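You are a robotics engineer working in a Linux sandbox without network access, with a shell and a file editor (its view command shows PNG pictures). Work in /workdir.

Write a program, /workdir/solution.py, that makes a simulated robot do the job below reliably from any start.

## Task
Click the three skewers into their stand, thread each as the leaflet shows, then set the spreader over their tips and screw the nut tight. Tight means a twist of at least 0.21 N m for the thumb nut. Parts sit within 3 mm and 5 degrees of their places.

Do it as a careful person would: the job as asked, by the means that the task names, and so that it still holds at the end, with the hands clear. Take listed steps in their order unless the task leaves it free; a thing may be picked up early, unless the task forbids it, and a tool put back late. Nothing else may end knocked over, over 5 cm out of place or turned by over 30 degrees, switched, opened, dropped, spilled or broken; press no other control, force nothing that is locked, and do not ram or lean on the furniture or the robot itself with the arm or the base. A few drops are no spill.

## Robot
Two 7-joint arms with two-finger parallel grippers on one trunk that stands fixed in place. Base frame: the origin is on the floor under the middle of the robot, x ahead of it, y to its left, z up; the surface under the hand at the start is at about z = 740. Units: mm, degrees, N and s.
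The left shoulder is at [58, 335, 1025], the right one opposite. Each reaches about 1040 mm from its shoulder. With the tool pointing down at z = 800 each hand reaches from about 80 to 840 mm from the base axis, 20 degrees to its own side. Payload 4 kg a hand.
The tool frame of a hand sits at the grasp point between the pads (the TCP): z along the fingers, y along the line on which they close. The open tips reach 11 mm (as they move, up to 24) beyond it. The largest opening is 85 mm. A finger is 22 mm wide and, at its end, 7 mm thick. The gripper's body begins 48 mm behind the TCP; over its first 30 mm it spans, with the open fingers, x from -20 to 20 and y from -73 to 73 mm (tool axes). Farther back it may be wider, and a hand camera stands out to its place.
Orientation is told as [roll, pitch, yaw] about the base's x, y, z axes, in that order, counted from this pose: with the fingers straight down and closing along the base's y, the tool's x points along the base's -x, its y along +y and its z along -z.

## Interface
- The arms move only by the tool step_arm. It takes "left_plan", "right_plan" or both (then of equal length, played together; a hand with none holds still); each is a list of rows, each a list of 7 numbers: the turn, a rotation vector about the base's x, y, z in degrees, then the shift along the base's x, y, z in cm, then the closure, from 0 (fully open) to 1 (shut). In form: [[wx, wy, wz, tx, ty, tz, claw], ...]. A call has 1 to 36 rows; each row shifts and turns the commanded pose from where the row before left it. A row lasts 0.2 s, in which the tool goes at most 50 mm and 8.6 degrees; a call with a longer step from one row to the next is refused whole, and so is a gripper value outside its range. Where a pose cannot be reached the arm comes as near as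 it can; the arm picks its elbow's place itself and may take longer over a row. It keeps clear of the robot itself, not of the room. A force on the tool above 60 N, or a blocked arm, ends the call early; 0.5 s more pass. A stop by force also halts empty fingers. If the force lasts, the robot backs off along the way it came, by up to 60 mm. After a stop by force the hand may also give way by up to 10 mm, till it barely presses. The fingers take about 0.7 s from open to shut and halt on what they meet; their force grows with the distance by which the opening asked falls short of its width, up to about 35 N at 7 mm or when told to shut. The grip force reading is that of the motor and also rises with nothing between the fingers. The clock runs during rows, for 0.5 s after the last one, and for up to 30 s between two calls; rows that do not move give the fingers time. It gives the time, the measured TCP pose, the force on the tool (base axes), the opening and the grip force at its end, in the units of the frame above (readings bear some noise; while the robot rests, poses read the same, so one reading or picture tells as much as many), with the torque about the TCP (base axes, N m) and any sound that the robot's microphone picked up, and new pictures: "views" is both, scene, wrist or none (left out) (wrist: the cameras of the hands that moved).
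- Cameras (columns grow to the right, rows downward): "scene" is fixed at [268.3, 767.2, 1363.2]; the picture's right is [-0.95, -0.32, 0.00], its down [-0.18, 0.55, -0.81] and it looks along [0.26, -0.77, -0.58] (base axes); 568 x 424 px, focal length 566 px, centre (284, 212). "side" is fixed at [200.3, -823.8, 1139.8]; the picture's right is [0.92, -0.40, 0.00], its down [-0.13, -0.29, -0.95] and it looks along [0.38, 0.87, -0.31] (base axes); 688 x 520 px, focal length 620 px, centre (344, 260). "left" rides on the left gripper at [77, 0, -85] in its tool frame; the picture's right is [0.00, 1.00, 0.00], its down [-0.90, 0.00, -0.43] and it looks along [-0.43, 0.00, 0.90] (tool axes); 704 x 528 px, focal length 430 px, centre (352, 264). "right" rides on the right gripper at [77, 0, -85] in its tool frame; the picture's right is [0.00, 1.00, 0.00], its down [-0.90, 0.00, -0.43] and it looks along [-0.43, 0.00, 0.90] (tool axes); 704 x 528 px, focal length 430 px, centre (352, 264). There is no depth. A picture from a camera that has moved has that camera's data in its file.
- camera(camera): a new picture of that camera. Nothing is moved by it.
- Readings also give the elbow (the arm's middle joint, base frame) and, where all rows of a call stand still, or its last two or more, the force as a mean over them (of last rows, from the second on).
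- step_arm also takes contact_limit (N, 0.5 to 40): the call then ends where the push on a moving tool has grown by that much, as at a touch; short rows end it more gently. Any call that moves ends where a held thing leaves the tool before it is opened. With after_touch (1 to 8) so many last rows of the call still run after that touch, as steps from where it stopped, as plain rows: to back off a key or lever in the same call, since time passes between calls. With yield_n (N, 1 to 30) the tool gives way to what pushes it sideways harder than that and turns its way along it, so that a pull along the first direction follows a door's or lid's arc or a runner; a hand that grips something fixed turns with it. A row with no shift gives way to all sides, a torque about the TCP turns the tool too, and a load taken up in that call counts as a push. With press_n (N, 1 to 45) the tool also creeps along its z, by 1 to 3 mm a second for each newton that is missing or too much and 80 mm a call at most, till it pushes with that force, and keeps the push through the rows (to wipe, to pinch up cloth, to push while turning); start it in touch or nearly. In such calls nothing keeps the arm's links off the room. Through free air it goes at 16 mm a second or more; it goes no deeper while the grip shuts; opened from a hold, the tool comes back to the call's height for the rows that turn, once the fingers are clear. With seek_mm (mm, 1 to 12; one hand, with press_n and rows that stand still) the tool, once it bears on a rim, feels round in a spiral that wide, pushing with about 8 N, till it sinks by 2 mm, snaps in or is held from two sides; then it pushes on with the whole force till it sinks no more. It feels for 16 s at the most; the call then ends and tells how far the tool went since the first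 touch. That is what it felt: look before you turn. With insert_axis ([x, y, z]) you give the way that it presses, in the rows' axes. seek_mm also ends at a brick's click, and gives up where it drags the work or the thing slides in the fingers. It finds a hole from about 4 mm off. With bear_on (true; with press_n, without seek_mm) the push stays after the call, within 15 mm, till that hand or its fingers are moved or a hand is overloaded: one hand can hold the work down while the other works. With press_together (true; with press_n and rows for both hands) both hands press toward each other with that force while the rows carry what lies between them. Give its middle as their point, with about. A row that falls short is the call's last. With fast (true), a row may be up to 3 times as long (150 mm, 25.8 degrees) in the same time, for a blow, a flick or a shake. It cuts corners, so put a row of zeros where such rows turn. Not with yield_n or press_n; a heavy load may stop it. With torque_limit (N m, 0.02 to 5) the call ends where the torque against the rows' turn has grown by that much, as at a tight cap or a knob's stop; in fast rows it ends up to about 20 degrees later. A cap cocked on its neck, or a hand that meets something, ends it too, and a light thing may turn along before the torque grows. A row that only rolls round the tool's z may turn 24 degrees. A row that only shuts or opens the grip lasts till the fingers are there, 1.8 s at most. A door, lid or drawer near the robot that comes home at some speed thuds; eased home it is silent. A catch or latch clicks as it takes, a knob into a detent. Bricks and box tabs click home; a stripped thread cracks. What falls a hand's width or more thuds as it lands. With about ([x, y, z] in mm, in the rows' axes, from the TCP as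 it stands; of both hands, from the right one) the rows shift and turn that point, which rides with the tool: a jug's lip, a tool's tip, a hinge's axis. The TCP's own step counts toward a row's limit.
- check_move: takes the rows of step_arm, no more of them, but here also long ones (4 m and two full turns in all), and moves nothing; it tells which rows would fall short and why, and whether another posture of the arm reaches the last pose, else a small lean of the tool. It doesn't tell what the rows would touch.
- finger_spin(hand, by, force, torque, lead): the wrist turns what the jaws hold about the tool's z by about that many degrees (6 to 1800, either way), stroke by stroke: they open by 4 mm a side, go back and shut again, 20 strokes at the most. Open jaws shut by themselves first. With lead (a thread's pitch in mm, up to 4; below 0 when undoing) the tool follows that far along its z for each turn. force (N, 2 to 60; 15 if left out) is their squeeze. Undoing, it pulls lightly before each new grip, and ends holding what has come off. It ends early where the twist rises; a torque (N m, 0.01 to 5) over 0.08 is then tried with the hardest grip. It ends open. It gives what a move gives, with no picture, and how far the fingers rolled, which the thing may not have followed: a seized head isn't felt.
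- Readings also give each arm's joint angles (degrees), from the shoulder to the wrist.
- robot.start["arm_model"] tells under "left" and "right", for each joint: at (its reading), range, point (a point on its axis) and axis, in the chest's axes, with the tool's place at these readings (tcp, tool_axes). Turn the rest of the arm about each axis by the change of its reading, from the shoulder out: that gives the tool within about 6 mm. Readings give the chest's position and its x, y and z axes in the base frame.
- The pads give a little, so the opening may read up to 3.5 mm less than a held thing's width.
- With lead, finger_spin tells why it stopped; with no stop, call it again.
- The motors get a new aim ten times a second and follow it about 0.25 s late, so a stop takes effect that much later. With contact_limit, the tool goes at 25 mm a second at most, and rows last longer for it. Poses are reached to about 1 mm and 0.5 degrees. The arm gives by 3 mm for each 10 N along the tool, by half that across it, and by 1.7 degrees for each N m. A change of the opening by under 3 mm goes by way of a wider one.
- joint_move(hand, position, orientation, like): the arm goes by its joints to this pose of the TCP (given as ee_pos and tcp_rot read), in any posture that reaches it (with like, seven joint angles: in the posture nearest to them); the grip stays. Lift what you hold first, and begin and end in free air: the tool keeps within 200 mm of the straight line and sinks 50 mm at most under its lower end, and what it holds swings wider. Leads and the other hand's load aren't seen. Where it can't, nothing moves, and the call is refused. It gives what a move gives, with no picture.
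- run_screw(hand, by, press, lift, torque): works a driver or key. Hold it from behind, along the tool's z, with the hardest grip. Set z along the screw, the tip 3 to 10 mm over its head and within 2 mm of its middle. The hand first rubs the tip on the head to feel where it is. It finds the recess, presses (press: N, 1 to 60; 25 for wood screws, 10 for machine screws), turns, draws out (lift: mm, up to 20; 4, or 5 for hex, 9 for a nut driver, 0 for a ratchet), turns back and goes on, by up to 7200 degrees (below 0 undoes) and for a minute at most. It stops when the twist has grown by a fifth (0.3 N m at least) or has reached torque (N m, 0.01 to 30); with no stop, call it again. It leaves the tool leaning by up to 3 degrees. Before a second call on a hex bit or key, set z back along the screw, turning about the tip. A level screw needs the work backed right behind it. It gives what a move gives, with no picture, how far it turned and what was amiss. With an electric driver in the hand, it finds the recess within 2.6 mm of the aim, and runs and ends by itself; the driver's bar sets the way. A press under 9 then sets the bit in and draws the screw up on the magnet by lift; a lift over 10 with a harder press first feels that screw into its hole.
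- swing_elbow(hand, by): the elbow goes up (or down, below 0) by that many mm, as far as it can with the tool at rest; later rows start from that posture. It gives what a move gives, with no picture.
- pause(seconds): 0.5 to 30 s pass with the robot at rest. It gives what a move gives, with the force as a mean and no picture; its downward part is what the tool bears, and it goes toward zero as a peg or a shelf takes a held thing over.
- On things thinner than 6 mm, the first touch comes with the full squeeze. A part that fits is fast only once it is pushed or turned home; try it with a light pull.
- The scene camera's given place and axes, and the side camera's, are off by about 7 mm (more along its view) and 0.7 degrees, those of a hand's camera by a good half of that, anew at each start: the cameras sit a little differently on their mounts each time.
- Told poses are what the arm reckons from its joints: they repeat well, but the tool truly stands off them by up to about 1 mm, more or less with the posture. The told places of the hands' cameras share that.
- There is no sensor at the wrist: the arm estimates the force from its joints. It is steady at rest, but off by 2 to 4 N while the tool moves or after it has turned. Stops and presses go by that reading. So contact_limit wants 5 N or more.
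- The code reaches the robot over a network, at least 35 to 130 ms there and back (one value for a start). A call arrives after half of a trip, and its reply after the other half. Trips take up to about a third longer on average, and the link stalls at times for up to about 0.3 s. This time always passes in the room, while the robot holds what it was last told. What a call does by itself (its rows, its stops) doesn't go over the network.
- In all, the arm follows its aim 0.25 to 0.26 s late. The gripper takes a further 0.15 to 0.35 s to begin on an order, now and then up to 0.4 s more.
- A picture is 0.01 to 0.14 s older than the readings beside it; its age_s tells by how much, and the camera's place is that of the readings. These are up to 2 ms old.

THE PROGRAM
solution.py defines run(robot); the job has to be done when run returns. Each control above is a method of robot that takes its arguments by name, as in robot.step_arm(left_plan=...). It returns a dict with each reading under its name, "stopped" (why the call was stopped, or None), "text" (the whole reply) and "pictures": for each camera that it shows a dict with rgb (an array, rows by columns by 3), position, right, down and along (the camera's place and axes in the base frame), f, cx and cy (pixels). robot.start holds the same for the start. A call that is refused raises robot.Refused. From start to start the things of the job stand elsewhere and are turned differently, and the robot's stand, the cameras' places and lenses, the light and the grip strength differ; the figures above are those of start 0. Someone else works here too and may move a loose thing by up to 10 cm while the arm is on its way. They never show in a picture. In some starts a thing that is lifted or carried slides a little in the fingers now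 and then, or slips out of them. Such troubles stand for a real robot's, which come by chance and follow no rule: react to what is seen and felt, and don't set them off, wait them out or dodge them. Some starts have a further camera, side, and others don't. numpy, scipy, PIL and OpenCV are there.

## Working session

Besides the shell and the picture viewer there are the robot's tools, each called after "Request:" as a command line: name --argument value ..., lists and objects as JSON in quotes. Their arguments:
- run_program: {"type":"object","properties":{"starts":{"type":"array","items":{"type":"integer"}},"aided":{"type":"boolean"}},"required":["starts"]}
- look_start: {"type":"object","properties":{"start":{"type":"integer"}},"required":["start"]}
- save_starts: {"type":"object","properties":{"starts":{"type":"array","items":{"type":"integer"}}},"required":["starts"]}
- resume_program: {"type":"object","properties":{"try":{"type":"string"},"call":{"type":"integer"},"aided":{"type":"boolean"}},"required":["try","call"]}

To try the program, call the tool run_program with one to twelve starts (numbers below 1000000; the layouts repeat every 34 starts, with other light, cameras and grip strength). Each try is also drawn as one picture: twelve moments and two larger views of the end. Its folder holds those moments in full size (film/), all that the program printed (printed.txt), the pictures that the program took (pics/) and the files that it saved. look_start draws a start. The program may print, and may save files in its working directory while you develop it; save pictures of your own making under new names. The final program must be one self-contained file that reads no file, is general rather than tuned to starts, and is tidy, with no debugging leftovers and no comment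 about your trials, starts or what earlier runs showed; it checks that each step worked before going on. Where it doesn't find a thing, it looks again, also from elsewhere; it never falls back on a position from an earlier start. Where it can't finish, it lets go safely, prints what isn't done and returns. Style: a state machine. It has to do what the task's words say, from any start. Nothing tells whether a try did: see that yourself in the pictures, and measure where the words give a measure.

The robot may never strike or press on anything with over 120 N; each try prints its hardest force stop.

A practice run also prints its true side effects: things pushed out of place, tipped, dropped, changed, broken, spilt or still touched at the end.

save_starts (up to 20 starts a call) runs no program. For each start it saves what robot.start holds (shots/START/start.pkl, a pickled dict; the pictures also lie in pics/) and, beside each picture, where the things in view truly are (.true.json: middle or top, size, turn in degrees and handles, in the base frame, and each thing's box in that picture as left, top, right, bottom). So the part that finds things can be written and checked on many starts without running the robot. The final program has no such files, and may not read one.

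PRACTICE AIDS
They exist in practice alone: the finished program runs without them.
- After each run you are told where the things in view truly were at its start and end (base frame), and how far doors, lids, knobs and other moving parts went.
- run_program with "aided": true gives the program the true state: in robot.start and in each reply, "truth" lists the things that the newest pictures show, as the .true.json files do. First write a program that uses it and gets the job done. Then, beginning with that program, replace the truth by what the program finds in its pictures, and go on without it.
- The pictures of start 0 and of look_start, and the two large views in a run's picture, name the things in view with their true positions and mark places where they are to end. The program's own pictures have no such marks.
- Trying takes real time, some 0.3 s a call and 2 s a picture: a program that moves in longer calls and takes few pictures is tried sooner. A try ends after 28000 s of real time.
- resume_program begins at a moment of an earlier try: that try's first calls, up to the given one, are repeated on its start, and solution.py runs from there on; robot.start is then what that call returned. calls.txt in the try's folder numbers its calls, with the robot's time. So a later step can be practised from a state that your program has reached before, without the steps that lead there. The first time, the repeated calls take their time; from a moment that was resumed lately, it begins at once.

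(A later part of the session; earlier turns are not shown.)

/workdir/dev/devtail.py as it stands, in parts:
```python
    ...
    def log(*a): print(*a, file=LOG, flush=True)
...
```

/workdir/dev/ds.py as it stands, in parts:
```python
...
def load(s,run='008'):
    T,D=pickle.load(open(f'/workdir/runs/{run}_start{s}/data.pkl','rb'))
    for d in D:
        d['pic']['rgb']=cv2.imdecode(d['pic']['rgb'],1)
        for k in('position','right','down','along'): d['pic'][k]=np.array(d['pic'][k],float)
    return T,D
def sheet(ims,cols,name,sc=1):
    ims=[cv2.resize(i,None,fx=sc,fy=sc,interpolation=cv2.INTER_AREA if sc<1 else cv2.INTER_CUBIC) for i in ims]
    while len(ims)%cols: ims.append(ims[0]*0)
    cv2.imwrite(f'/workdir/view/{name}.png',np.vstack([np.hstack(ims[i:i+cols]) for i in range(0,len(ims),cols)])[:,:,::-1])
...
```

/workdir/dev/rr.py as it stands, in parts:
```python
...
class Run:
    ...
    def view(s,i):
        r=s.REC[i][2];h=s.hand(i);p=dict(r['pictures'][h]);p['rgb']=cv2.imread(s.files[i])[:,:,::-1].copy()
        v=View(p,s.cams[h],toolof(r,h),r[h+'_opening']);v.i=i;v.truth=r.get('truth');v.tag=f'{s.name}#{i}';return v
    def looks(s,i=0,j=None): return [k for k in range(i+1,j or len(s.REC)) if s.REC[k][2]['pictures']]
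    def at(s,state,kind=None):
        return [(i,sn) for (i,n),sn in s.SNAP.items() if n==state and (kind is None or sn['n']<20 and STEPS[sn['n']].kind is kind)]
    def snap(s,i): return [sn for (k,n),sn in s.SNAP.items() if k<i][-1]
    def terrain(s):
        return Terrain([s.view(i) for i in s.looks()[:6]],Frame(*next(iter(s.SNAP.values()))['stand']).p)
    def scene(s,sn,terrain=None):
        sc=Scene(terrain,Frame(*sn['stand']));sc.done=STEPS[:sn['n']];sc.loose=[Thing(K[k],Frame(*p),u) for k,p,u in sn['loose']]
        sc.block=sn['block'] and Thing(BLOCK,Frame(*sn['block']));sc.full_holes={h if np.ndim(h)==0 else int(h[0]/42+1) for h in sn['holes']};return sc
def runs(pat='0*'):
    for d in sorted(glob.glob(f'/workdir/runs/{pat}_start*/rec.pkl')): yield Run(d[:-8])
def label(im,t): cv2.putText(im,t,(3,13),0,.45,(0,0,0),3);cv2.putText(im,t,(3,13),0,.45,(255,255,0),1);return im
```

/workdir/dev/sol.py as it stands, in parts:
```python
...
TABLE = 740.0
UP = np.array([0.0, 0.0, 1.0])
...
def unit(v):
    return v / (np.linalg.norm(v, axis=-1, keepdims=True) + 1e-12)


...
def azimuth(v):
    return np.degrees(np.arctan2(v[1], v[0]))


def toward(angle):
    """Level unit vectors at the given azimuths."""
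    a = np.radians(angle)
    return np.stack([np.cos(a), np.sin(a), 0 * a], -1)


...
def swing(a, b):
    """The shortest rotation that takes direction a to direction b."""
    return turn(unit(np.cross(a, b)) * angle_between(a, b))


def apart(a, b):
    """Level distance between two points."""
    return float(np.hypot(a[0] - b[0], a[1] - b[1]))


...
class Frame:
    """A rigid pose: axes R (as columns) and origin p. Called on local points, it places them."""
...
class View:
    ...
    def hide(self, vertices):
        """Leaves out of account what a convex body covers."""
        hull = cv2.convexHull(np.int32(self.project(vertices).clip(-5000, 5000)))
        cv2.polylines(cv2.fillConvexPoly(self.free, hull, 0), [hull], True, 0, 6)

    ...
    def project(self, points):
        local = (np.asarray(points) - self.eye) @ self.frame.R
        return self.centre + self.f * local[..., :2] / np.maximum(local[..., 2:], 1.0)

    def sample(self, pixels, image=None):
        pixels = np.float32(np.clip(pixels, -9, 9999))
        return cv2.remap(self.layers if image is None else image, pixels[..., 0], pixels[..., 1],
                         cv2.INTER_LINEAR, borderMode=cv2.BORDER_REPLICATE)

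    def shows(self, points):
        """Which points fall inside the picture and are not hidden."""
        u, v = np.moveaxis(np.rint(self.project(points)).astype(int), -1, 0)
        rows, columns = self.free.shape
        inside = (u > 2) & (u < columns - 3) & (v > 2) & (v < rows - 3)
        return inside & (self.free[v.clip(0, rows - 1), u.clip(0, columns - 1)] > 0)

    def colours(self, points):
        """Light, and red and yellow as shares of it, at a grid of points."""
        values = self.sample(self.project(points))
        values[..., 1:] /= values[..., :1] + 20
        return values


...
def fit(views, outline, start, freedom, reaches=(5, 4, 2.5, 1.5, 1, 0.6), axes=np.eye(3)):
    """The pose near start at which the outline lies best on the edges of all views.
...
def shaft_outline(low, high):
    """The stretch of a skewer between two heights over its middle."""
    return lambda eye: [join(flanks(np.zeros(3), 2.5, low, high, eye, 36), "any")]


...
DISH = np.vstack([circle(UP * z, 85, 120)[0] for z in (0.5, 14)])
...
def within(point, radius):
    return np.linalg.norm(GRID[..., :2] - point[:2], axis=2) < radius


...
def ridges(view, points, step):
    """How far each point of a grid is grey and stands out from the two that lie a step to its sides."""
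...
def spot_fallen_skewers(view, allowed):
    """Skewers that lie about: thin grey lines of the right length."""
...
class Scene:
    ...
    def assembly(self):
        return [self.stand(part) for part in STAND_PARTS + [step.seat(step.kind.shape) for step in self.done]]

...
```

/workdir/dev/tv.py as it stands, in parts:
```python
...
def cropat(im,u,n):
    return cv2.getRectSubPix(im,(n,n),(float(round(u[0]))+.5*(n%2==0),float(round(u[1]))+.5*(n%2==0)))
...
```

```bash
cd /workdir && grep -v '^   #' runs/010_start207/log.txt | cut -c1-260 | head -90
```

```text
== survey [0 skewer] cpu 0
  stand [629.6  99.7 740. ] yaw -0.3 lean 0.0 spreader[754 264 753]0.97 onion[ 551 -101  752]0.97 tomato[469 -59 751]0.96 tomato[745 -68 757]0.94 nut[611 -97 753]0.94 shrimp[401 -73 746]0.93 onion[ 677 -188  746]0.92 shrimp[556 -20 752]0.92 sausage[618 243 756
== choose [0 skewer] cpu 18
== approach [0 skewer] cpu 19
  grasp left cost 0.63 [771.9 162.6 834.1] yaw 150.0 lean 20.0 to -30 open 30.8 thing [774.5 161.1 808.5] yaw 0.0 lean 0.0 hold z 25.6
== close_in [0 skewer] cpu 20
  measure: from block [783.9 120.4 753.4] yaw 102.1 lean 0.6 s0.90 TRUE  -> [783.9 120.5 754. ] yaw 102.1 lean 0.0 | fits ([783.9 120.5 754. ] yaw 102.1 lean 0.0 s0.82)
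== take [0 skewer] cpu 20
  grasp left cost 0.56 [772.4 163.1 834.1] yaw 150.0 lean 20.0 to -30 open 30.8 thing [775.1 161.6 808.5] yaw 0.0 lean 0.0 hold z 25.6
== carry [0 skewer] cpu 20
  INJECTED DROP [ 725.2  130.  1030.1]
!! SETBACK the skewer left the fingers
== recover [0 skewer] cpu 20
== search [0 skewer] cpu 20
  track_stand: from [629.6  99.7 740. ] yaw -0.3 lean 0.0 TRUE skewer stand[631.0, 100.0, 817.0]y-90.0t0 -> True | fits ([629.9 100.1 739.4] yaw 0.0 lean 0.0 s0.96) ([629.9 100.1 739.2] yaw 0.0 lean 0.0 s0.96)
  stand [629.9 100.1 740. ] yaw 0.0 lean 0.0 skewer[706  22 748]0.98 spreader[754 265 753]0.96 onion[ 677 -188  746]0.96 onion[ 551 -100  752]0.96 tomato[469 -59 751]0.94 tomato[745 -67 757]0.93 onion[ 763 -198  746]0.93 shrimp[556 -20 752]0.93 nut[611 -96 753
== choose [0 skewer] cpu 56
== approach [0 skewer] cpu 57
  grasp left cost 0.46 [778.7 121.7 833.5] yaw 165.0 lean 30.0 to -15 open 30.8 thing [783.4 120.4 808.4] yaw 0.0 lean 0.0 hold z 25.2
== close_in [0 skewer] cpu 59
  measure: from block [783.8 120.2 753.7] yaw 101.9 lean 0.3 s0.83 TRUE  -> [784.  120.5 754. ] yaw 102.0 lean 0.0 | fits ([784.  120.5 754. ] yaw 102.0 lean 0.0 s0.90)
== take [0 skewer] cpu 59
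  grasp left cost 0.39 [779.3 121.8 833.7] yaw 165.0 lean 30.0 to -15 open 30.8 thing [784.  120.5 808.5] yaw 0.0 lean 0.0 hold z 25.2
== carry [0 skewer] cpu 59
  INJECTED DROP [ 706.4  105.6 1029.7]
!! SETBACK the skewer left the fingers
== recover [0 skewer] cpu 59
== search [0 skewer] cpu 59
  track_stand: from [629.9 100.1 740. ] yaw 0.0 lean 0.0 TRUE skewer stand[631.0, 100.0, 817.0]y-90.0t0 -> True | fits ([629.8  99.7 740. ] yaw -0.1 lean 0.0 s0.63) ([629.7  99.7 740. ] yaw -0.1 lean 0.0 s0.64)
  stand [629.7  99.7 740. ] yaw -0.1 lean 0.0 skewer[706  22 748]0.98 onion[ 551 -100  752]0.96 tomato[469 -59 751]0.94 tomato[745 -67 757]0.93 shrimp[556 -20 752]0.93 nut[611 -96 753]0.92 shrimp[429  26 746]0.91 shrimp[401 -73 746]0.89 spreader[754 264 753]0.
== choose [0 skewer] cpu 75
== approach [0 skewer] cpu 76
  grasp left cost 0.44 [787.8  79.5 833.7] yaw -180.0 lean 30.0 to 0 open 30.8 thing [792.7  79.5 808.5] yaw 0.0 lean 0.0 hold z 25.2
== close_in [0 skewer] cpu 77
  measure: from block [784.  120.5 754. ] yaw 102.0 lean 0.0 s0.83 TRUE  -> [784.  120.5 754. ] yaw 102.1 lean 0.0 | fits ([784.  120.5 754. ] yaw 102.1 lean 0.0 s0.92)
== take [0 skewer] cpu 78
  grasp left cost 0.38 [788.   79.4 833.7] yaw -180.0 lean 30.0 to 0 open 30.8 thing [792.8  79.4 808.5] yaw 0.0 lean 0.0 hold z 25.2
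== carry [0 skewer] cpu 78
== align [0 skewer] cpu 78
  placing cost 1.57 [681.8 104.5 837.2] yaw 89.9 lean 30.0 to -90
  track_stand: from [629.7  99.7 740. ] yaw -0.1 lean 0.0 TRUE skewer stand[631.0, 100.0, 817.0]y-90.0t0 -> True | fits ([630.5 100.6 739.8] yaw 0.1 lean 0.0 s0.91) ([630.4 100.6 739.7] yaw 0.1 lean 0.0 s0.91)
== click_in [0 skewer] cpu 78
  placing cost 1.34 [683.7 105.4 837.2] yaw 75.1 lean 30.0 to -105
  measure_skewer: from [682.2 101.4 900.8] yaw -104.9 lean 0.3 TRUE  -> [682.1 101.1 900.8] yaw -104.9 lean 0.6 | fits ([632.6 100.5 740.1] yaw -0.3 lean 0.0 s0.65) ([632.5 100.5 740.2] yaw -0.3 lean 0.0 s0.65) ([684.2 101.  900.8] yaw -104.9 lean 0.6 s0.67)
== check [0 skewer] cpu 78
  find_seated: from [682.4 100.7 812. ] yaw 0.1 lean 0.0 TRUE  -> [52.2 -0.3 72. ] yaw 0.0 lean 0.0 | fits ([633.6 101.  739.7] yaw -0.5 lean 0.0 s0.69) ([634.3 101.1 739.4] yaw -0.5 lean 0.0 s0.68) ([686.5 100.3 812. ] yaw -0.5 lean 0.0 s0.70)
== choose [1 skewer] cpu 78
== approach [1 skewer] cpu 79
  grasp left cost 14.28 [712.5  31.2 769.2] yaw -123.0 lean 0.0 open 22.8 thing [706.5  22.  748. ] yaw 57.0 lean 90.0 to 57 hold z 11.0
== close_in [1 skewer] cpu 82
  trace_rod: from  -> (array([[672.5, -31.8, 748. ],
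       [743.3,  77.8, 748. ]]), array([2.5, 3.4], dtype=float32)) | fits
  trace_rod: from  -> (array([[670.9, -33.2, 748. ],
       [744. ,  76.7, 748. ]]), array([2.1, 2.9], dtype=float32)) | fits
  measure_fallen: from [708.  22. 748.] yaw 57.0 lean 90.0 to 57 s0.98 -> [707.4  21.6 745.5] yaw 52.4 lean 87.4 to -124 | fits
== take [1 skewer] cpu 83
  grasp right cost 8.84 [695.4   3.6 764.6] yaw 56.4 lean 37.4 to 56 open 22.8 thing [707.4  21.6 745.5] yaw 52.4 lean 87.4 to -124 hold z 22.5
== carry [1 skewer] cpu 83
== align [1 skewer] cpu 83
  placing cost 2.21 [586.2 145.6 834.5] yaw -179.9 lean 50.0 to 0
  track_stand: from [630.4 100.6 740. ] yaw 0.1 lean 0.0 TRUE skewer stand[631.0, 100.0, 817.0]y-90.0t0 -> True | fits ([630.1  99.8 739.9] yaw 0.5 lean 0.0 s0.85) ([630.1  99.8 739.8] yaw 0.5 lean 0.0 s0.85)
== click_in [1 skewer] cpu 83
  placing cost 1.46 [585.5 144.4 834.5] yaw -179.5 lean 50.0 to 1
  measure_skewer: from [603.7 144.8 900.9] yaw 0.8 lean 0.4 TRUE  -> [602.7 144.8 900.9] yaw 0.8 lean 0.2 | fits ([630.7  98.8 739.9] yaw 0.1 lean 0.0 s0.64) ([630.7  98.8 739.9] yaw 0.1 lean 0.0 s0.64) ([603.3 143.8 900.9] yaw 0.8 lean 0.2 s0.96)
== check [1 skewer] cpu 83
  find_seated: from [603.6 144.5 812. ] yaw 0.5 lean 0.0 TRUE  -> [-26.2  45.3  72. ] yaw -0.0 lean 0.1 | fits ([630.9  98.9 739.9] yaw 0.1 lean 0.0 s0.62) ([630.9  98.8 739.9] yaw 0.1 lean 0.0 s0.62) ([604.7 144.1 812. ] yaw 0.1 lean 0.1 s0.82)
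== choose [2 skewer] cpu 84
== search [2 skewer] cpu 84
  track_stand: from [630.1  99.8 740. ] yaw 0.5 lean 0.0 TRUE skewer stand[631.0, 100.0, 817.0]y-90.0t0 -> True | fits ([629.7 100.  739.7] yaw -0.0 lean 0.0 s0.89) ([629.7  99.9 739.6] yaw -0.0 lean 0.0 s0.89)
  stand [629.7  99.9 740. ] yaw -0.0 lean 0.0 tomato[631 618 751]0.62 skewer[663  50 748]0.99 spreader[754 264 753]0.98 onion[ 551 -101  752]0.97 tomato[469 -60 751]0.96 tomato[745 -67 757]0.95 sausage[616 244 756]0.94 shrimp[428  26 746]0.94 shrimp[556 -20 75
== choose [2 skewer] cpu 114
== search [2 skewer] cpu 114
  track_stand: from [629.7  99.9 740. ] yaw -0.0 lean 0.0 TRUE skewer stand[631.0, 100.0, 817.0]y-90.0t0 -> True | fits ([629.8 100.1 739.4] yaw -0.1 lean 0.0 s0.88) ([629.8 100.2 739.2] yaw -0.1 lean 0.0 s0.89)
  stand [629.8 100.2 740. ] yaw -0.1 lean 0.0 tomato[631 618 751]0.62 spreader[754 264 753]0.97 onion[ 763 -199  746]0.96 onion[ 551 -100  752]0.96 skewer[664  47 748]0.96 onion[ 677 -188  746]0.96 tomato[469 -59 751]0.95 nut[612 -96 753]0.93 tomato[745 -67 75
== choose [2 skewer] cpu 153
== search [2 skewer] cpu 153
  track_stand: from [629.8 100.2 740. ] yaw -0.1 lean 0.0 TRUE skewer stand[631.0, 100.0, 817.0]y-90.0t0 -> True | fits ([629.3  97.2 739.9] yaw 3.0 lean 0.0 s0.71) ([629.4  97.2 739.9] yaw 3.0 lean 0.0 s0.71)
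  stand [629.4  97.2 740. ] yaw 3.0 lean 0.0 onion[ 551 -100  752]0.96 skewer[664  47 748]0.96 tomato[469 -59 751]0.95 nut[612 -96 753]0.93 tomato[745 -67 757]0.93 shrimp[429  26 746]0.92 shrimp[556 -20 752]0.88 shrimp[402 -73 746]0.83 spreader[754 264 753]0.9
== choose [2 skewer] cpu 175
== search [2 skewer] cpu 175
  track_stand: from [629.4  97.2 740. ] yaw 3.0 lean 0.0 TRUE skewer stand[631.0, 100.0, 817.0]y-90.0t0 -> True | fits ([630.2  99.9 739.6] yaw 0.0 lean 0.0 s0.88) ([630.2  99.8 739.5] yaw 0.0 lean 0.0 s0.88)
  stand [630.2  99.8 740. ] yaw 0.0 lean 0.0 tomato[625 620 752]0.56 skewer[669  55 748]0.99 spreader[755 264 753]0.98 onion[ 551 -100  752]0.96 tomato[469 -59 751]0.96 shrimp[429  26 746]0.94 nut[611 -96 753]0.94 tomato[746 -67 757]0.94 sausage[615 244 756]0.
== choose [2 skewer] cpu 205
== search [2 skewer] cpu 206
  track_stand: from [630.2  99.8 740. ] yaw 0.0 lean 0.0 TRUE skewer stand[631.0, 100.0, 817.0]y-90.0t0 -> True | fits ([629.5 100.4 739.4] yaw -0.2 lean 0.0 s0.89) ([629.5 100.4 739.2] yaw -0.2 lean 0.0 s0.90)
  stand [629.5 100.4 740. ] yaw -0.2 lean 0.0 tomato[625 620 752]0.56 onion[ 763 -198  746]0.98 skewer[663  46 748]0.97 spreader[754 264 753]0.97 onion[ 677 -188  746]0.97 onion[ 552 -100  752]0.95 tomato[469 -59 751]0.95 nut[611 -96 753]0.93 shrimp[556 -20 75
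== choose [2 skewer] cpu 235
== search [2 skewer] cpu 235
  track_stand: from [629.5 100.4 740. ] yaw -0.2 lean 0.0 TRUE skewer stand[631.0, 100.0, 817.0]y-90.0t0 -> True | fits ([629.7  99.1 740. ] yaw 0.0 lean 0.0 s0.62) ([629.7  99.1 740. ] yaw 0.0 lean 0.0 s0.61)
  stand [629.7  99.1 740. ] yaw 0.0 lean 0.0 skewer[663  46 748]0.97 onion[ 552 -100  752]0.95 tomato[469 -59 751]0.95 nut[611 -96 753]0.93 shrimp[556 -20 752]0.92 shrimp[401 -73 746]0.92 tomato[745 -67 757]0.91 shrimp[429  26 746]0.90 spreader[754 264 753]0.9
```

```bash
cd /workdir/dev && cat > t29.py <<'E'
from rr import *
ims=[]
for r in runs('010'):
    sn=list(r.SNAP.values())[-1];st=Frame(*sn['stand'])
    L=r.looks()[-20:]
    V=[r.view(i) for i in L]
    v=min(V,key=lambda v:apart(v.eye,st.p+[40,0,0])-300*v.shows(DISH*1.8+st.p).mean())
    u=v.project(st.p+[30,0,0]);im=cv2.resize(cropat(v.rgb,u,330),None,fx=1.45,fy=1.45,interpolation=cv2.INTER_CUBIC)
    ims.append(label(im,v.tag))
sheet(ims,4,'a')
E
python t29.py
```

```text
(no output)
```

View /workdir/view/a.png

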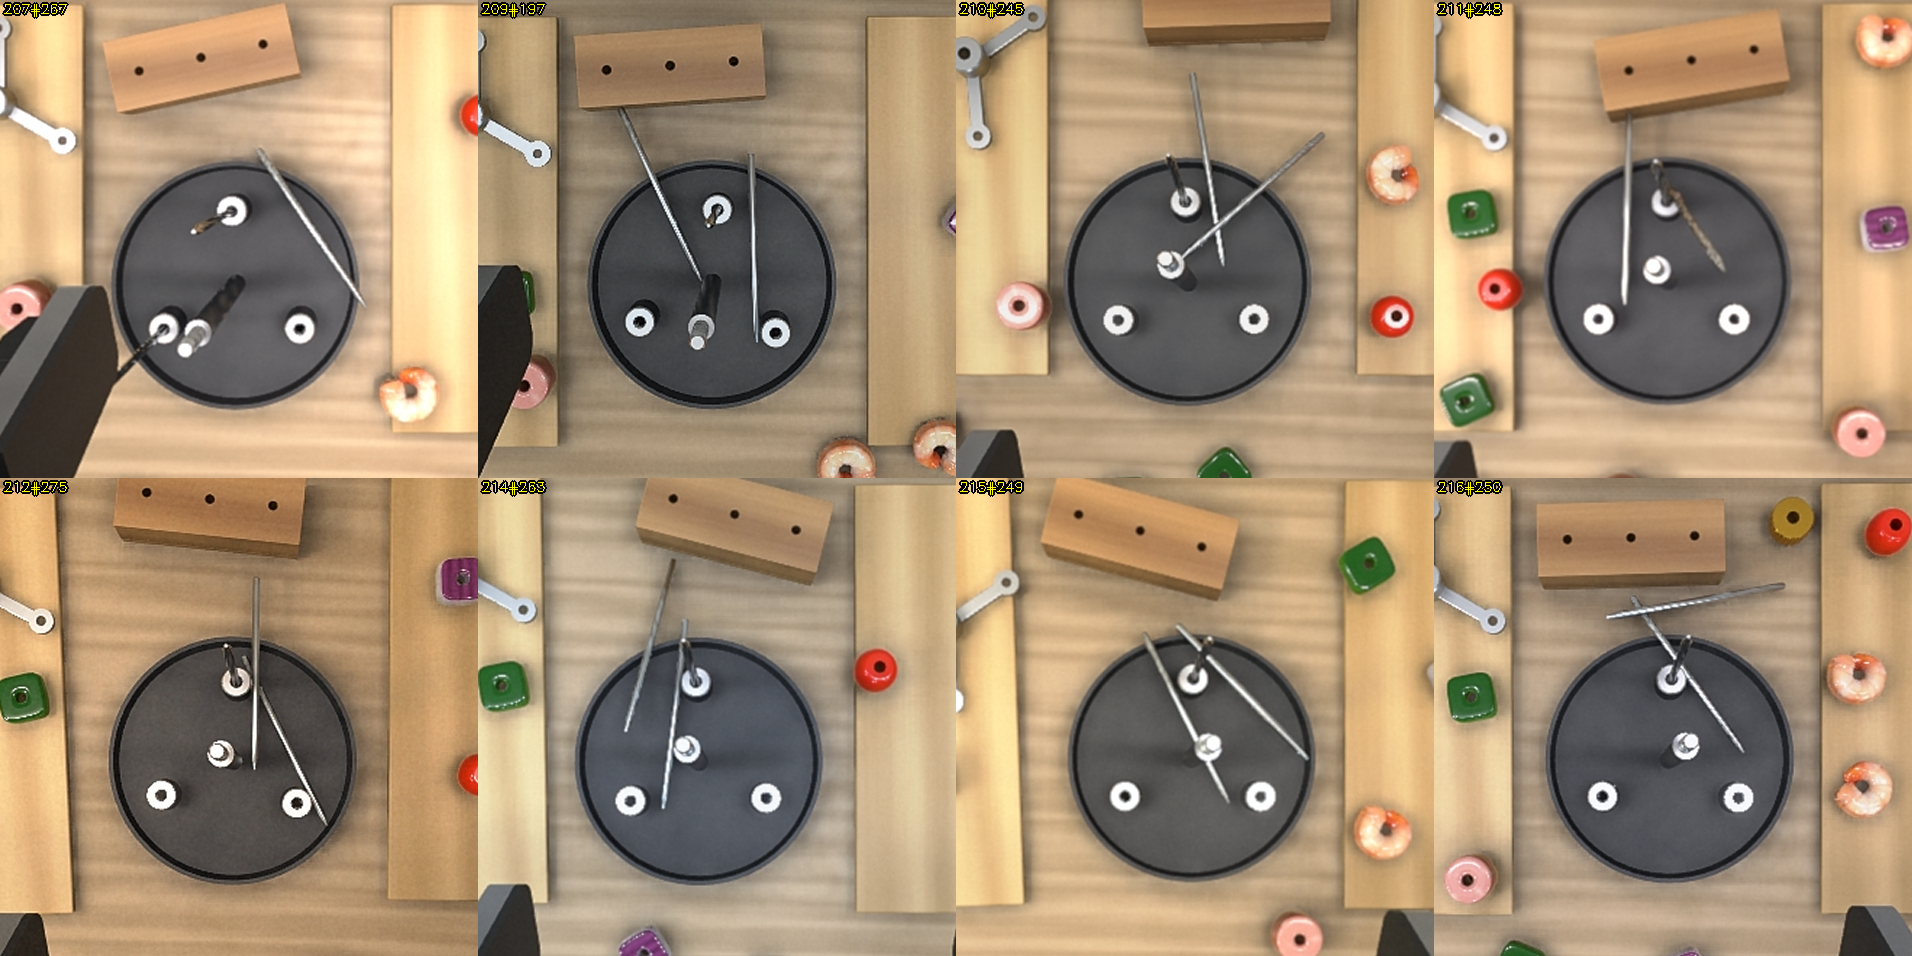

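```bash
cd /workdir/dev && cat > t30.py <<'E'
from rr import *
ims=[]
for r in runs('010'):
    n=0
    for i,sn in r.at('close_in'):
        if sn['holes'] or n>=2: continue
        n+=1
        for j in (i,r.looks(i)[0]):
            v=r.view(j);ims.append(label(cv2.resize(v.rgb,None,fx=.62,fy=.62,interpolation=cv2.INTER_AREA),v.tag))
print(len(ims));sheet(ims[:20],4,'a')
E
python t30.py; grep -B12 -A3 'SETBACK' ../runs/009_start171/log.txt | cut -c1-200 | head -40
```

```text
20
   #40 100.3 l n2 [783.1, 89.2, 937.7] F [-0.8, 0.8, -5.2] op 60.5 j [-14  49  40] 
   #41 101.5 l n3 views=wrist [783.1, 89.2, 937.9] F [-0.7, 1.0, -4.2] op 60.5 j [-14  49  40] 
  measure: from block [778.2  46.7 753.3] yaw 81.3 lean 0.6 s0.86 TRUE  -> [779.   46.5 754. ] yaw 81.2 lean 0.0 | fits ([779.   46.5 754. ] yaw 81.2 lean 0.0 s0.89)
== take [1 skewer] cpu 22
  grasp left cost 0.29 [781.9  91.5 833.7] yaw -45.0 lean 30.0 open 30.8 thing [785.4  88.  808.5] yaw 0.0 lean 0.0 hold z 25.2
   #42 103.1 l n1 [782.0, 91.5, 920.3] F [-1.1, 0.8, -6.3] op 31.2 j [-15  46  41] 
   #43 104.3 l n3 [782.0, 91.5, 920.2] F [-0.6, 0.7, -6.0] op 31.2 j [-15  46  41] 
   #44 108.5 l n18 contact_limit=8 [781.9, 92.1, 833.7] F [-0.2, 0.7, -1.0] op 31.2 j [-15  36  44] 
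   #45 109.8 l n1 [781.9, 92.0, 834.0] F [-0.6, -0.9, 0.7] op 4.8 j [-15  36  44] 
   #46 111.0 l n3 [782.5, 91.5, 870.4] F [1.3, 0.9, 2.0] op 4.8 j [-15  40  42] 
== carry [1 skewer] cpu 22
   #47 114.0 l n10 [601.8, 96.1, 1024.7] F [1.1, -0.7, 1.0] op 0.0 j [-9 37 15] {'heard': 'thud, thud'}
!! SETBACK the skewer left the fingers
== recover [1 skewer] cpu 22
== search [1 skewer] cpu 22
   #48 116.3 l n9 [310.1, 189.9, 1069.3] F [-1.0, 0.1, -2.1] op 85.1 j [ 18  58 -53] 
```

View /workdir/view/a.png

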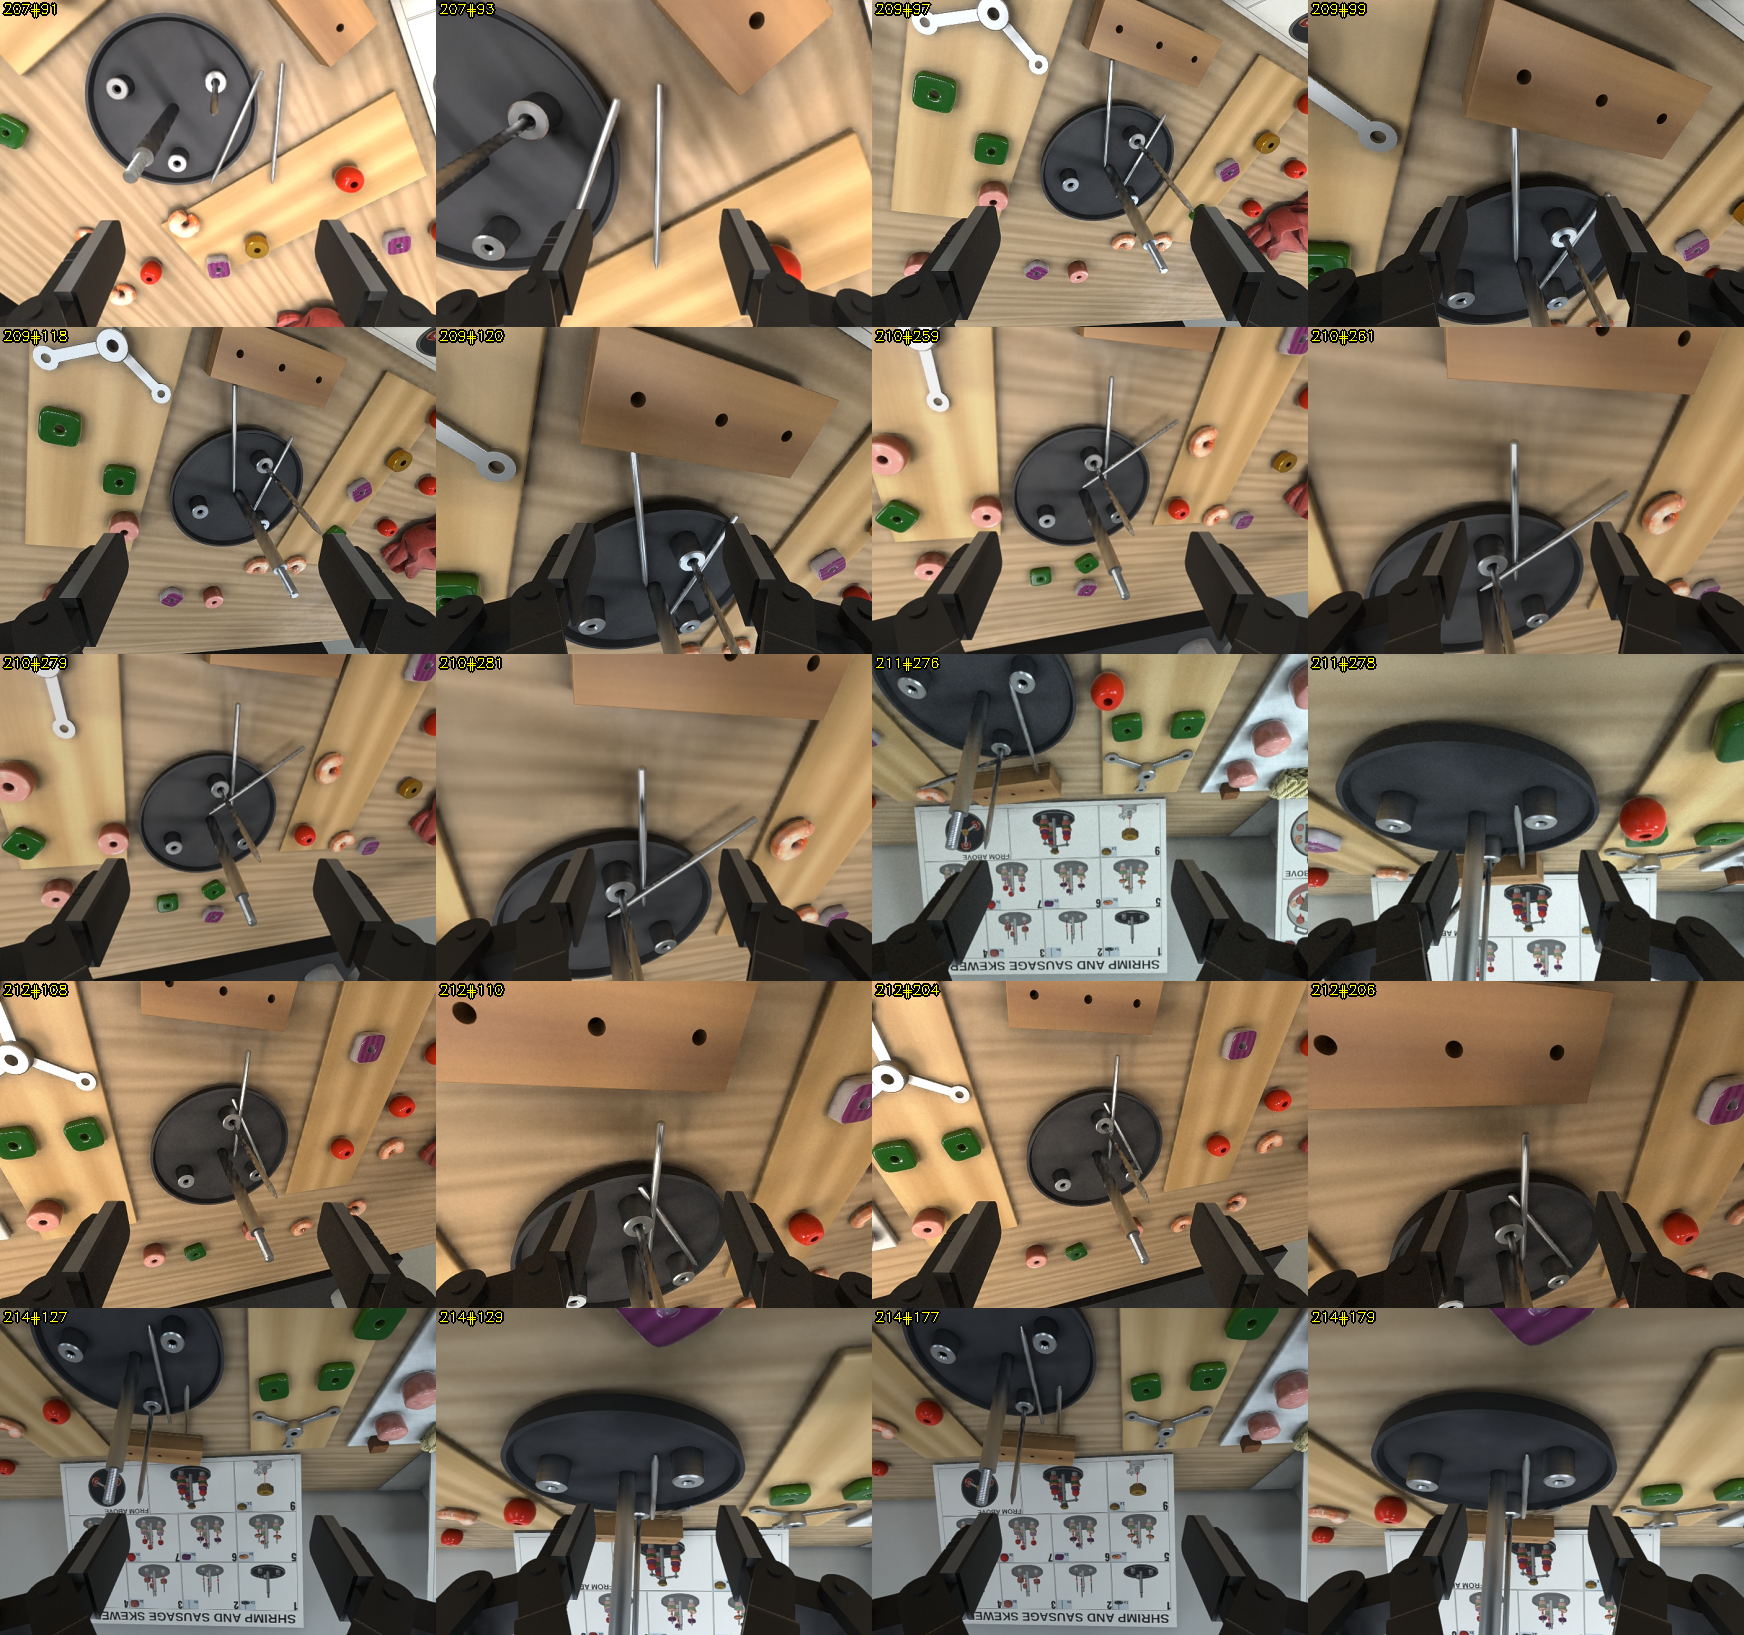

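```bash
cd /workdir/dev && cat dset.py && cat > t31.py <<'E'
from rr import *
# reference lines of lying rods from many views
def plane(view,pose):
    along, across = np.arange(-55, 55, 1.0), np.arange(-36, 36, 0.5)
    strips = [pose.p + along[:, None, None] * toward(a) + across[:, None] * toward(a + 90) for a in azimuth(pose.axis) + np.arange(-20, 20.1, 1)]
    score = np.array([ndimage.uniform_filter1d(ridges(view, s, (0, 11)).mean(0),7) for s in strips])[:,12:-12]
    k,c=np.unravel_index(score.argmax(),score.shape)
    return strips[k][[0,-1],c+12],score.max()
out={}
for r in list(runs('010'))+[Run(171)]:
    ter=r.terrain();S=r.at('search');S=S[2:5] if r.name!='171' else S[-4:-1]
    sc=r.scene(S[0][1],ter)
    V=[r.view(j) for i,_ in S for j in r.looks(i)[:6]]
    V=[v for v in V if v.shows(DISH*1.2+sc.stand.p).mean()>.9]
    C=[]
    for v in V:
        for p in sc.assembly(): v.hide(p)
        C+=[(v,t) for t in spot_fallen_skewers(v,within(sc.stand.p,170))]
    print(r.name,[v.i for v in V]);print('  ',*[f'#{v.i}{np.int32(t.pose.p[:2])}a{azimuth(t.pose.axis):.0f}s{t.support:.2f}' for v,t in C])
    out[r.name]=([v.i for v in V],[(v.i,t.pose.R,t.pose.p,t.support) for v,t in C],S[0][0])
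pickle.dump(out,open('cache/rods0.pkl','wb'))
E
python t31.py
```

```text
from rr import *
def small(v,p,rad=42):
    "crop a view round p to save memory"
    u=v.project(p);n=int(rad*v.f/v.depth(p));x0,y0=np.maximum(np.int32(u)-n,0);x1,y1=np.int32(u)+n
    w=copy.copy(v);w.rgb,w.layers,w.free=[a[y0:y1,x0:x1].copy() for a in(v.rgb,v.layers,v.free)];w.centre=v.centre-[x0,y0];w.truth=None;return w
def collect(pat):
    out=[]
    for r in runs(pat):
        ter=r.terrain();keys=list(r.SNAP)
        for n,(i,name) in enumerate(keys):
            sn=r.SNAP[i,name]
            if name!='take' or STEPS[sn['n']].kind is SKEWER: continue
            k=STEPS[sn['n']].kind;lo=r.view(i);hi=r.view(r.looks(0,i)[-1]);tip=lo.tool([0,0,20])
            p=min((Frame(*p) for kk,p,u in sn['loose'] if kk==k.name),key=lambda p:apart(p.p,tip))
            t0=min((Thing(k,Frame(*q),u) for kk,q,u in r.SNAP[keys[n-1]]['loose'] if kk==k.name),key=lambda t:apart(t.pose.p,p.p))
            near=lambda v,p:min([t for t in v.truth or [] if np.linalg.norm(t['centre']-p)<12],key=lambda t:np.linalg.norm(t['centre']-p),default=None)
            c=cells(p.p);w=(slice(c[0]-40,c[0]+40),slice(c[1]-40,c[1]+40))
            d=dict(tag=lo.tag,kind=k.name,pose=p,pose0=t0.pose,s0=t0.support,true=near(lo,p.p),hi=small(hi,p.p,80 if k is SPREADER else 42),lo=small(lo,p.p,80 if k is SPREADER else 42),ter=(w,ter.ground[w].copy(),ter.heights[w].copy()))
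            if [x[1] for x in keys[n+1:n+3]]==['carry','align']:
                j=keys[n+2][0]+1;v=r.view(j);q=v.tool@Frame(*r.SNAP[keys[n+2]]['hold']).inverse()
                d.update(held=small(v,q.p,80 if k is SPREADER else 42),hpose=q,htrue=near(v,q.p),grip=toolof(r.REC[keys[n+1][0]-1][2],sn['side']))
            out.append(d)
    pickle.dump(out,open(f'cache/ds{pat}.pkl','wb'));return out
def dset(*pats): return [d for p in pats for d in pickle.load(open(f'/workdir/dev/cache/ds{p}.pkl','rb'))]
class Ter:
    def __init__(s,d):
        s.ground,s.heights=np.zeros((2,*GRID.shape[:2]),np.float32);w,s.ground[d['ter'][0]],s.heights[d['ter'][0]]=d['ter']
def known(d):
    "true flat pose on the table and in the hand, or None"
    k=K[d['kind']];t=d['true']
    if k in LAYERS and (not t or t['tilt']): return None,None
    z=(t['foot_top_z'][0] if t else TABLE+d['ter'][1][40,40])+k.height/2
    yaw=d['pose'].yaw if not(t and k.period) else d['pose'].yaw+wrap(t['yaw']-d['pose'].yaw,k.period)
    p=fit([d['lo']],k.outline,upright(at_height(d['pose'].p,z),yaw),[3,3,.01,.01,.01,.01 if t else 3]).pose;q=None
    if 'held' in d:
        g=d['grip'].inverse()@p;g.p[1]=0;q=d['held'].tool@g;h=d['htrue']
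        if h and k.period: q=Frame(turn(UP*wrap(h['yaw']-q.yaw,k.period))@q.R,q.p)
        if h and (abs(h['tilt']-q.lean)>1.6 or abs(h['centre'][2]-q.p[2])>1.8): q=None
    return p,q
if __name__=='__main__': print(len(collect(sys.argv[1])))
207 [115, 117, 130, 138]
   #115[663  41]a39s0.70 #117[657  35]a33s0.81 #130[658  46]a33s0.89 #138[666  46]a33s0.85
209 [104, 126, 128, 134]
   #104[663  22]a177s0.63 #104[703  83]a21s0.98 #126[664  22]a0s0.88 #126[709  89]a24s0.92 #128[663  22]a0s0.90 #128[700  86]a24s0.96 #134[684  23]a3s0.86 #134[708  89]a27s0.80
210 [94, 110, 112, 118]
   #94[646  16]a132s0.95 #110[649  14]a132s0.92 #110[664  46]a9s0.99 #112[546 127]a27s0.61 #112[549 128]a27s0.61 #112[552 130]a27s0.61 #112[555 131]a27s0.61 #112[558 133]a27s0.61 #112[561 134]a27s0.61 #112[564 136]a27s0.61 #112[567 137]a27s0.61 #112[570 139]a27s0.61 #112[643  17]a132s0.99 #118[538 122]a27s0.61 #118[669  49]a9s0.95
211 [98, 113, 115, 121]
   #98[627  76]a177s0.95 #113[628  77]a0s0.95 #115[610  40]a21s0.64 #115[625  79]a0s0.92 #121[625  77]a0s0.65
212 [95, 116, 118, 124]
   #116[628  35]a0s0.88 #118[591  11]a27s0.86 #118[631  35]a0s0.88 #124[594  13]a27s0.83 #124[633  38]a0s0.89
214 [98, 113, 115, 121]
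   #98[616  67]a171s0.91 #113[606  70]a174s0.75 #115[609  68]a174s0.90 #121[655  88]a162s0.65
215 [96, 104, 111, 113, 119]
   #96[603   5]a27s0.82 #96[630 -36]a45s0.68 #104[625 -33]a45s0.99 #111[606   2]a27s0.81 #111[627 -36]a45s0.88 #113[607   4]a27s0.87 #113[625 -35]a45s1.00 #119[627 -32]a45s1.00
216 [100, 108, 115, 117, 123]
   #100[693 -17]a99s0.69 #108[652  -6]a42s0.82 #108[693 -15]a96s0.99 #115[639 -17]a36s0.78 #115[693 -20]a99s0.87 #117[639 -15]a36s0.83 #117[688 -17]a105s0.84 #123[637 -17]a36s0.85 #123[693 -18]a99s0.99
171 [172, 186, 188, 193]
   #172[540 122]a171s1.00 #186[543 122]a174s1.00 #186[604 125]a6s0.68 #188[538 124]a174s0.77 #193[543 124]a174s0.98
```

```bash
cd /workdir/dev && cat > rod.py <<'E'
from rr import *
def tones(view, points):
    light, red, yellow = view.colours(points).transpose(2, 0, 1)
    return np.dstack([np.log(light + 20) / 0.25, red / 0.2, yellow / 0.1])
def ridge(middle, left, right):
    grey = (3 - abs(middle[..., 1:] * [3.3, 1.7]).max(2)).clip(0, 1)
    return grey * ((middle - left) * (middle - right)).sum(2).clip(0, 1)
def rod_evidence(views, middles, axes, along):
    points, total = middles[:, None] + along[:, None] * axes[:, None], 0
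    for view in views:
        side = 5 * unit(np.cross(axes, middles - view.eye))[:, None]
        total += view.shows(points) * (ridge(*(tones(view, points + way * side) for way in (0, 1, -1))) - 0.3)
    return total / len(views) / 0.7
def hunt(views,pose,n=4000):
    random=np.random.default_rng(0)
    ends=pose([[0,0,-64.5],[0,0,64.5]])[None]+UP*8
    along=np.arange(-62,63,5.)
    for spread in (14,9,6,4,2.5,1.5):
        ends=np.resize(ends,(n,2,3))+spread*random.normal(size=(n,2,3))
        ends[...,2]=TABLE+2+abs(ends[...,2]-TABLE-2)
        middles,axes=ends.mean(1),unit(ends[:,1]-ends[:,0])
        score=rod_evidence(views,middles,axes,along).mean(1)
        best=np.argsort(-score)[:30]
        ends=middles[best,None]+axes[best,None]*[[-64.5],[64.5]]
    a,b=np.median(ends,0)
    return Frame(swing(UP,b-a),(a+b)/2),score.max()
E
cat > t32.py <<'E'
from rod import *
D=pickle.load(open('cache/rods0.pkl','rb'))
seeds={'207':[(660,42,33)],'209':[(664,22,0),(705,86,24)],'210':[(646,16,132),(666,47,9)],'211':[(627,77,0),(610,40,21)],'212':[(630,35,0),(592,12,27)],'214':[(610,68,174),(655,88,162)],'215':[(606,3,27),(626,-34,45)],'216':[(639,-16,36),(693,-17,99)],'171':[(541,123,174)]}
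ims=[];G=[]
for name,S in seeds.items():
    r=Run(int(name));sc=r.scene(r.snap(D[name][2]+1));V=[r.view(i) for i in D[name][0]]
    for v in V:
        for p in sc.assembly(): v.hide(p)
    for x,y,a in S:
        t0=time.time();p,s=hunt(V,Frame(swing(UP,toward(a)),[x,y,748]));t=time.time()-t0
        if apart(p([0,0,60]),sc.stand.p)>apart(p([0,0,-60]),sc.stand.p): p=Frame(swing(UP,-p.axis),p.p)
        f=fit(V,shaft_outline(-50,50),p,[3,3,.01,3,3,.01],(2,1.5,1,.6),p.R)
        print(name,p([[0,0,-64.5],[0,0,64.5]]).ravel(),f'{s:.2f} {t:.1f}s',(f.pose([[0,0,-64.5],[0,0,64.5]])-p([[0,0,-64.5],[0,0,64.5]])).ravel(),f'{f.support:.2f}')
        p=f.pose;G.append((name,p.R,p.p));col=[]
        for v in V[:4]:
            side=unit(np.cross(p.axis,p.p-v.eye));P=p.p+np.arange(-85,85,.2)[None,:,None]*p.axis+np.arange(-7,7,.2)[:,None,None]*side
            col.append(v.sample(v.project(P),v.rgb))
        ims.append(label(np.vstack(col[:3]).copy(),name))
pickle.dump(G,open('cache/rods1.pkl','wb'))
sheet(ims,2,'a')
E
python t32.py
```

```text
207 [721.13  82.05 753.07 614.12  10.22 758.48] 0.83 0.8s [ 0.11 -0.15  1.75 -0.39  0.39 -4.02] 0.64
209 [729.03  23.42 760.3  600.52  21.32 749.27] 0.85 0.8s [ 0.18  0.67 -2.78 -0.16  0.62  2.29] 0.67
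209 [761.12 112.58 761.1  643.43  60.93 750.1 ] 0.92 1.0s [ 0.67 -0.69 -4.76 -0.42  0.89  1.23] 0.71
210 [688.02 -30.71 754.84 603.13  66.3  759.65] 0.98 0.9s [-0.23 -0.06 -2.73  0.76  0.83 -3.46] 0.64
210 [729.88  56.45 759.31 602.83  35.98 750.37] 0.92 0.8s [-0.02  0.48 -0.87  0.3  -1.39 -1.01] 0.68
211 [690.82  74.99 756.83 562.2   79.6  748.03] 0.88 0.9s [ 0.11 -0.14 -2.04 -0.04  0.44  1.13] 0.63
211 [688.54  75.57 754.27 559.59  78.73 752.23] 0.85 0.9s [-0.01 -0.39 -1.02  0.01  0.62  1.45] 0.63
212 [694.26  35.44 759.96 565.55  35.22 751.38] 0.84 1.1s [ 0.03  0.36 -1.2  -0.19 -1.37  3.57] 0.62
212 [532.32 -14.92 747.48 647.39  43.01 754.16] 0.70 1.1s [-0.03  0.49 -2.91  0.63 -1.49  1.34] 0.60
214 [672.93  60.48 755.86 545.03  76.85 751.89] 0.81 0.8s [-0.17 -1.44 -0.44 -0.15 -1.21  0.03] 0.59
214 [700.56  74.69 744.48 578.69 103.24 775.71] 0.62 0.8s [-0.58  1.19 -3.23 -0.57 -1.47 -0.97] 0.62
215 [664.09  33.58 757.9  549.6  -25.45 750.92] 0.75 1.1s [ 0.46 -0.68 -1.79  0.13 -0.08 -1.46] 0.63
215 [671.87  12.03 758.27 581.05 -79.36 751.74] 0.92 0.9s [-0.82  0.8  -0.19  0.78 -0.55 -2.8 ] 0.67
216 [693.06  25.01 756.29 589.82 -51.92 748.31] 0.77 1.2s [ 0.3  -0.82  3.35 -1.36  1.92 -0.21] 0.65
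216 [704.33 -78.02 743.44 674.56  44.51 770.67] 0.87 1.0s [-0.16 -0.29  1.26  1.93  0.83 -1.76] 0.72
171 [475.97 132.05 743.38 602.81 114.37 758.89] 0.96 1.0s [-0.32 -0.22  2.55  0.15  0.88 -0.43] 0.53
```

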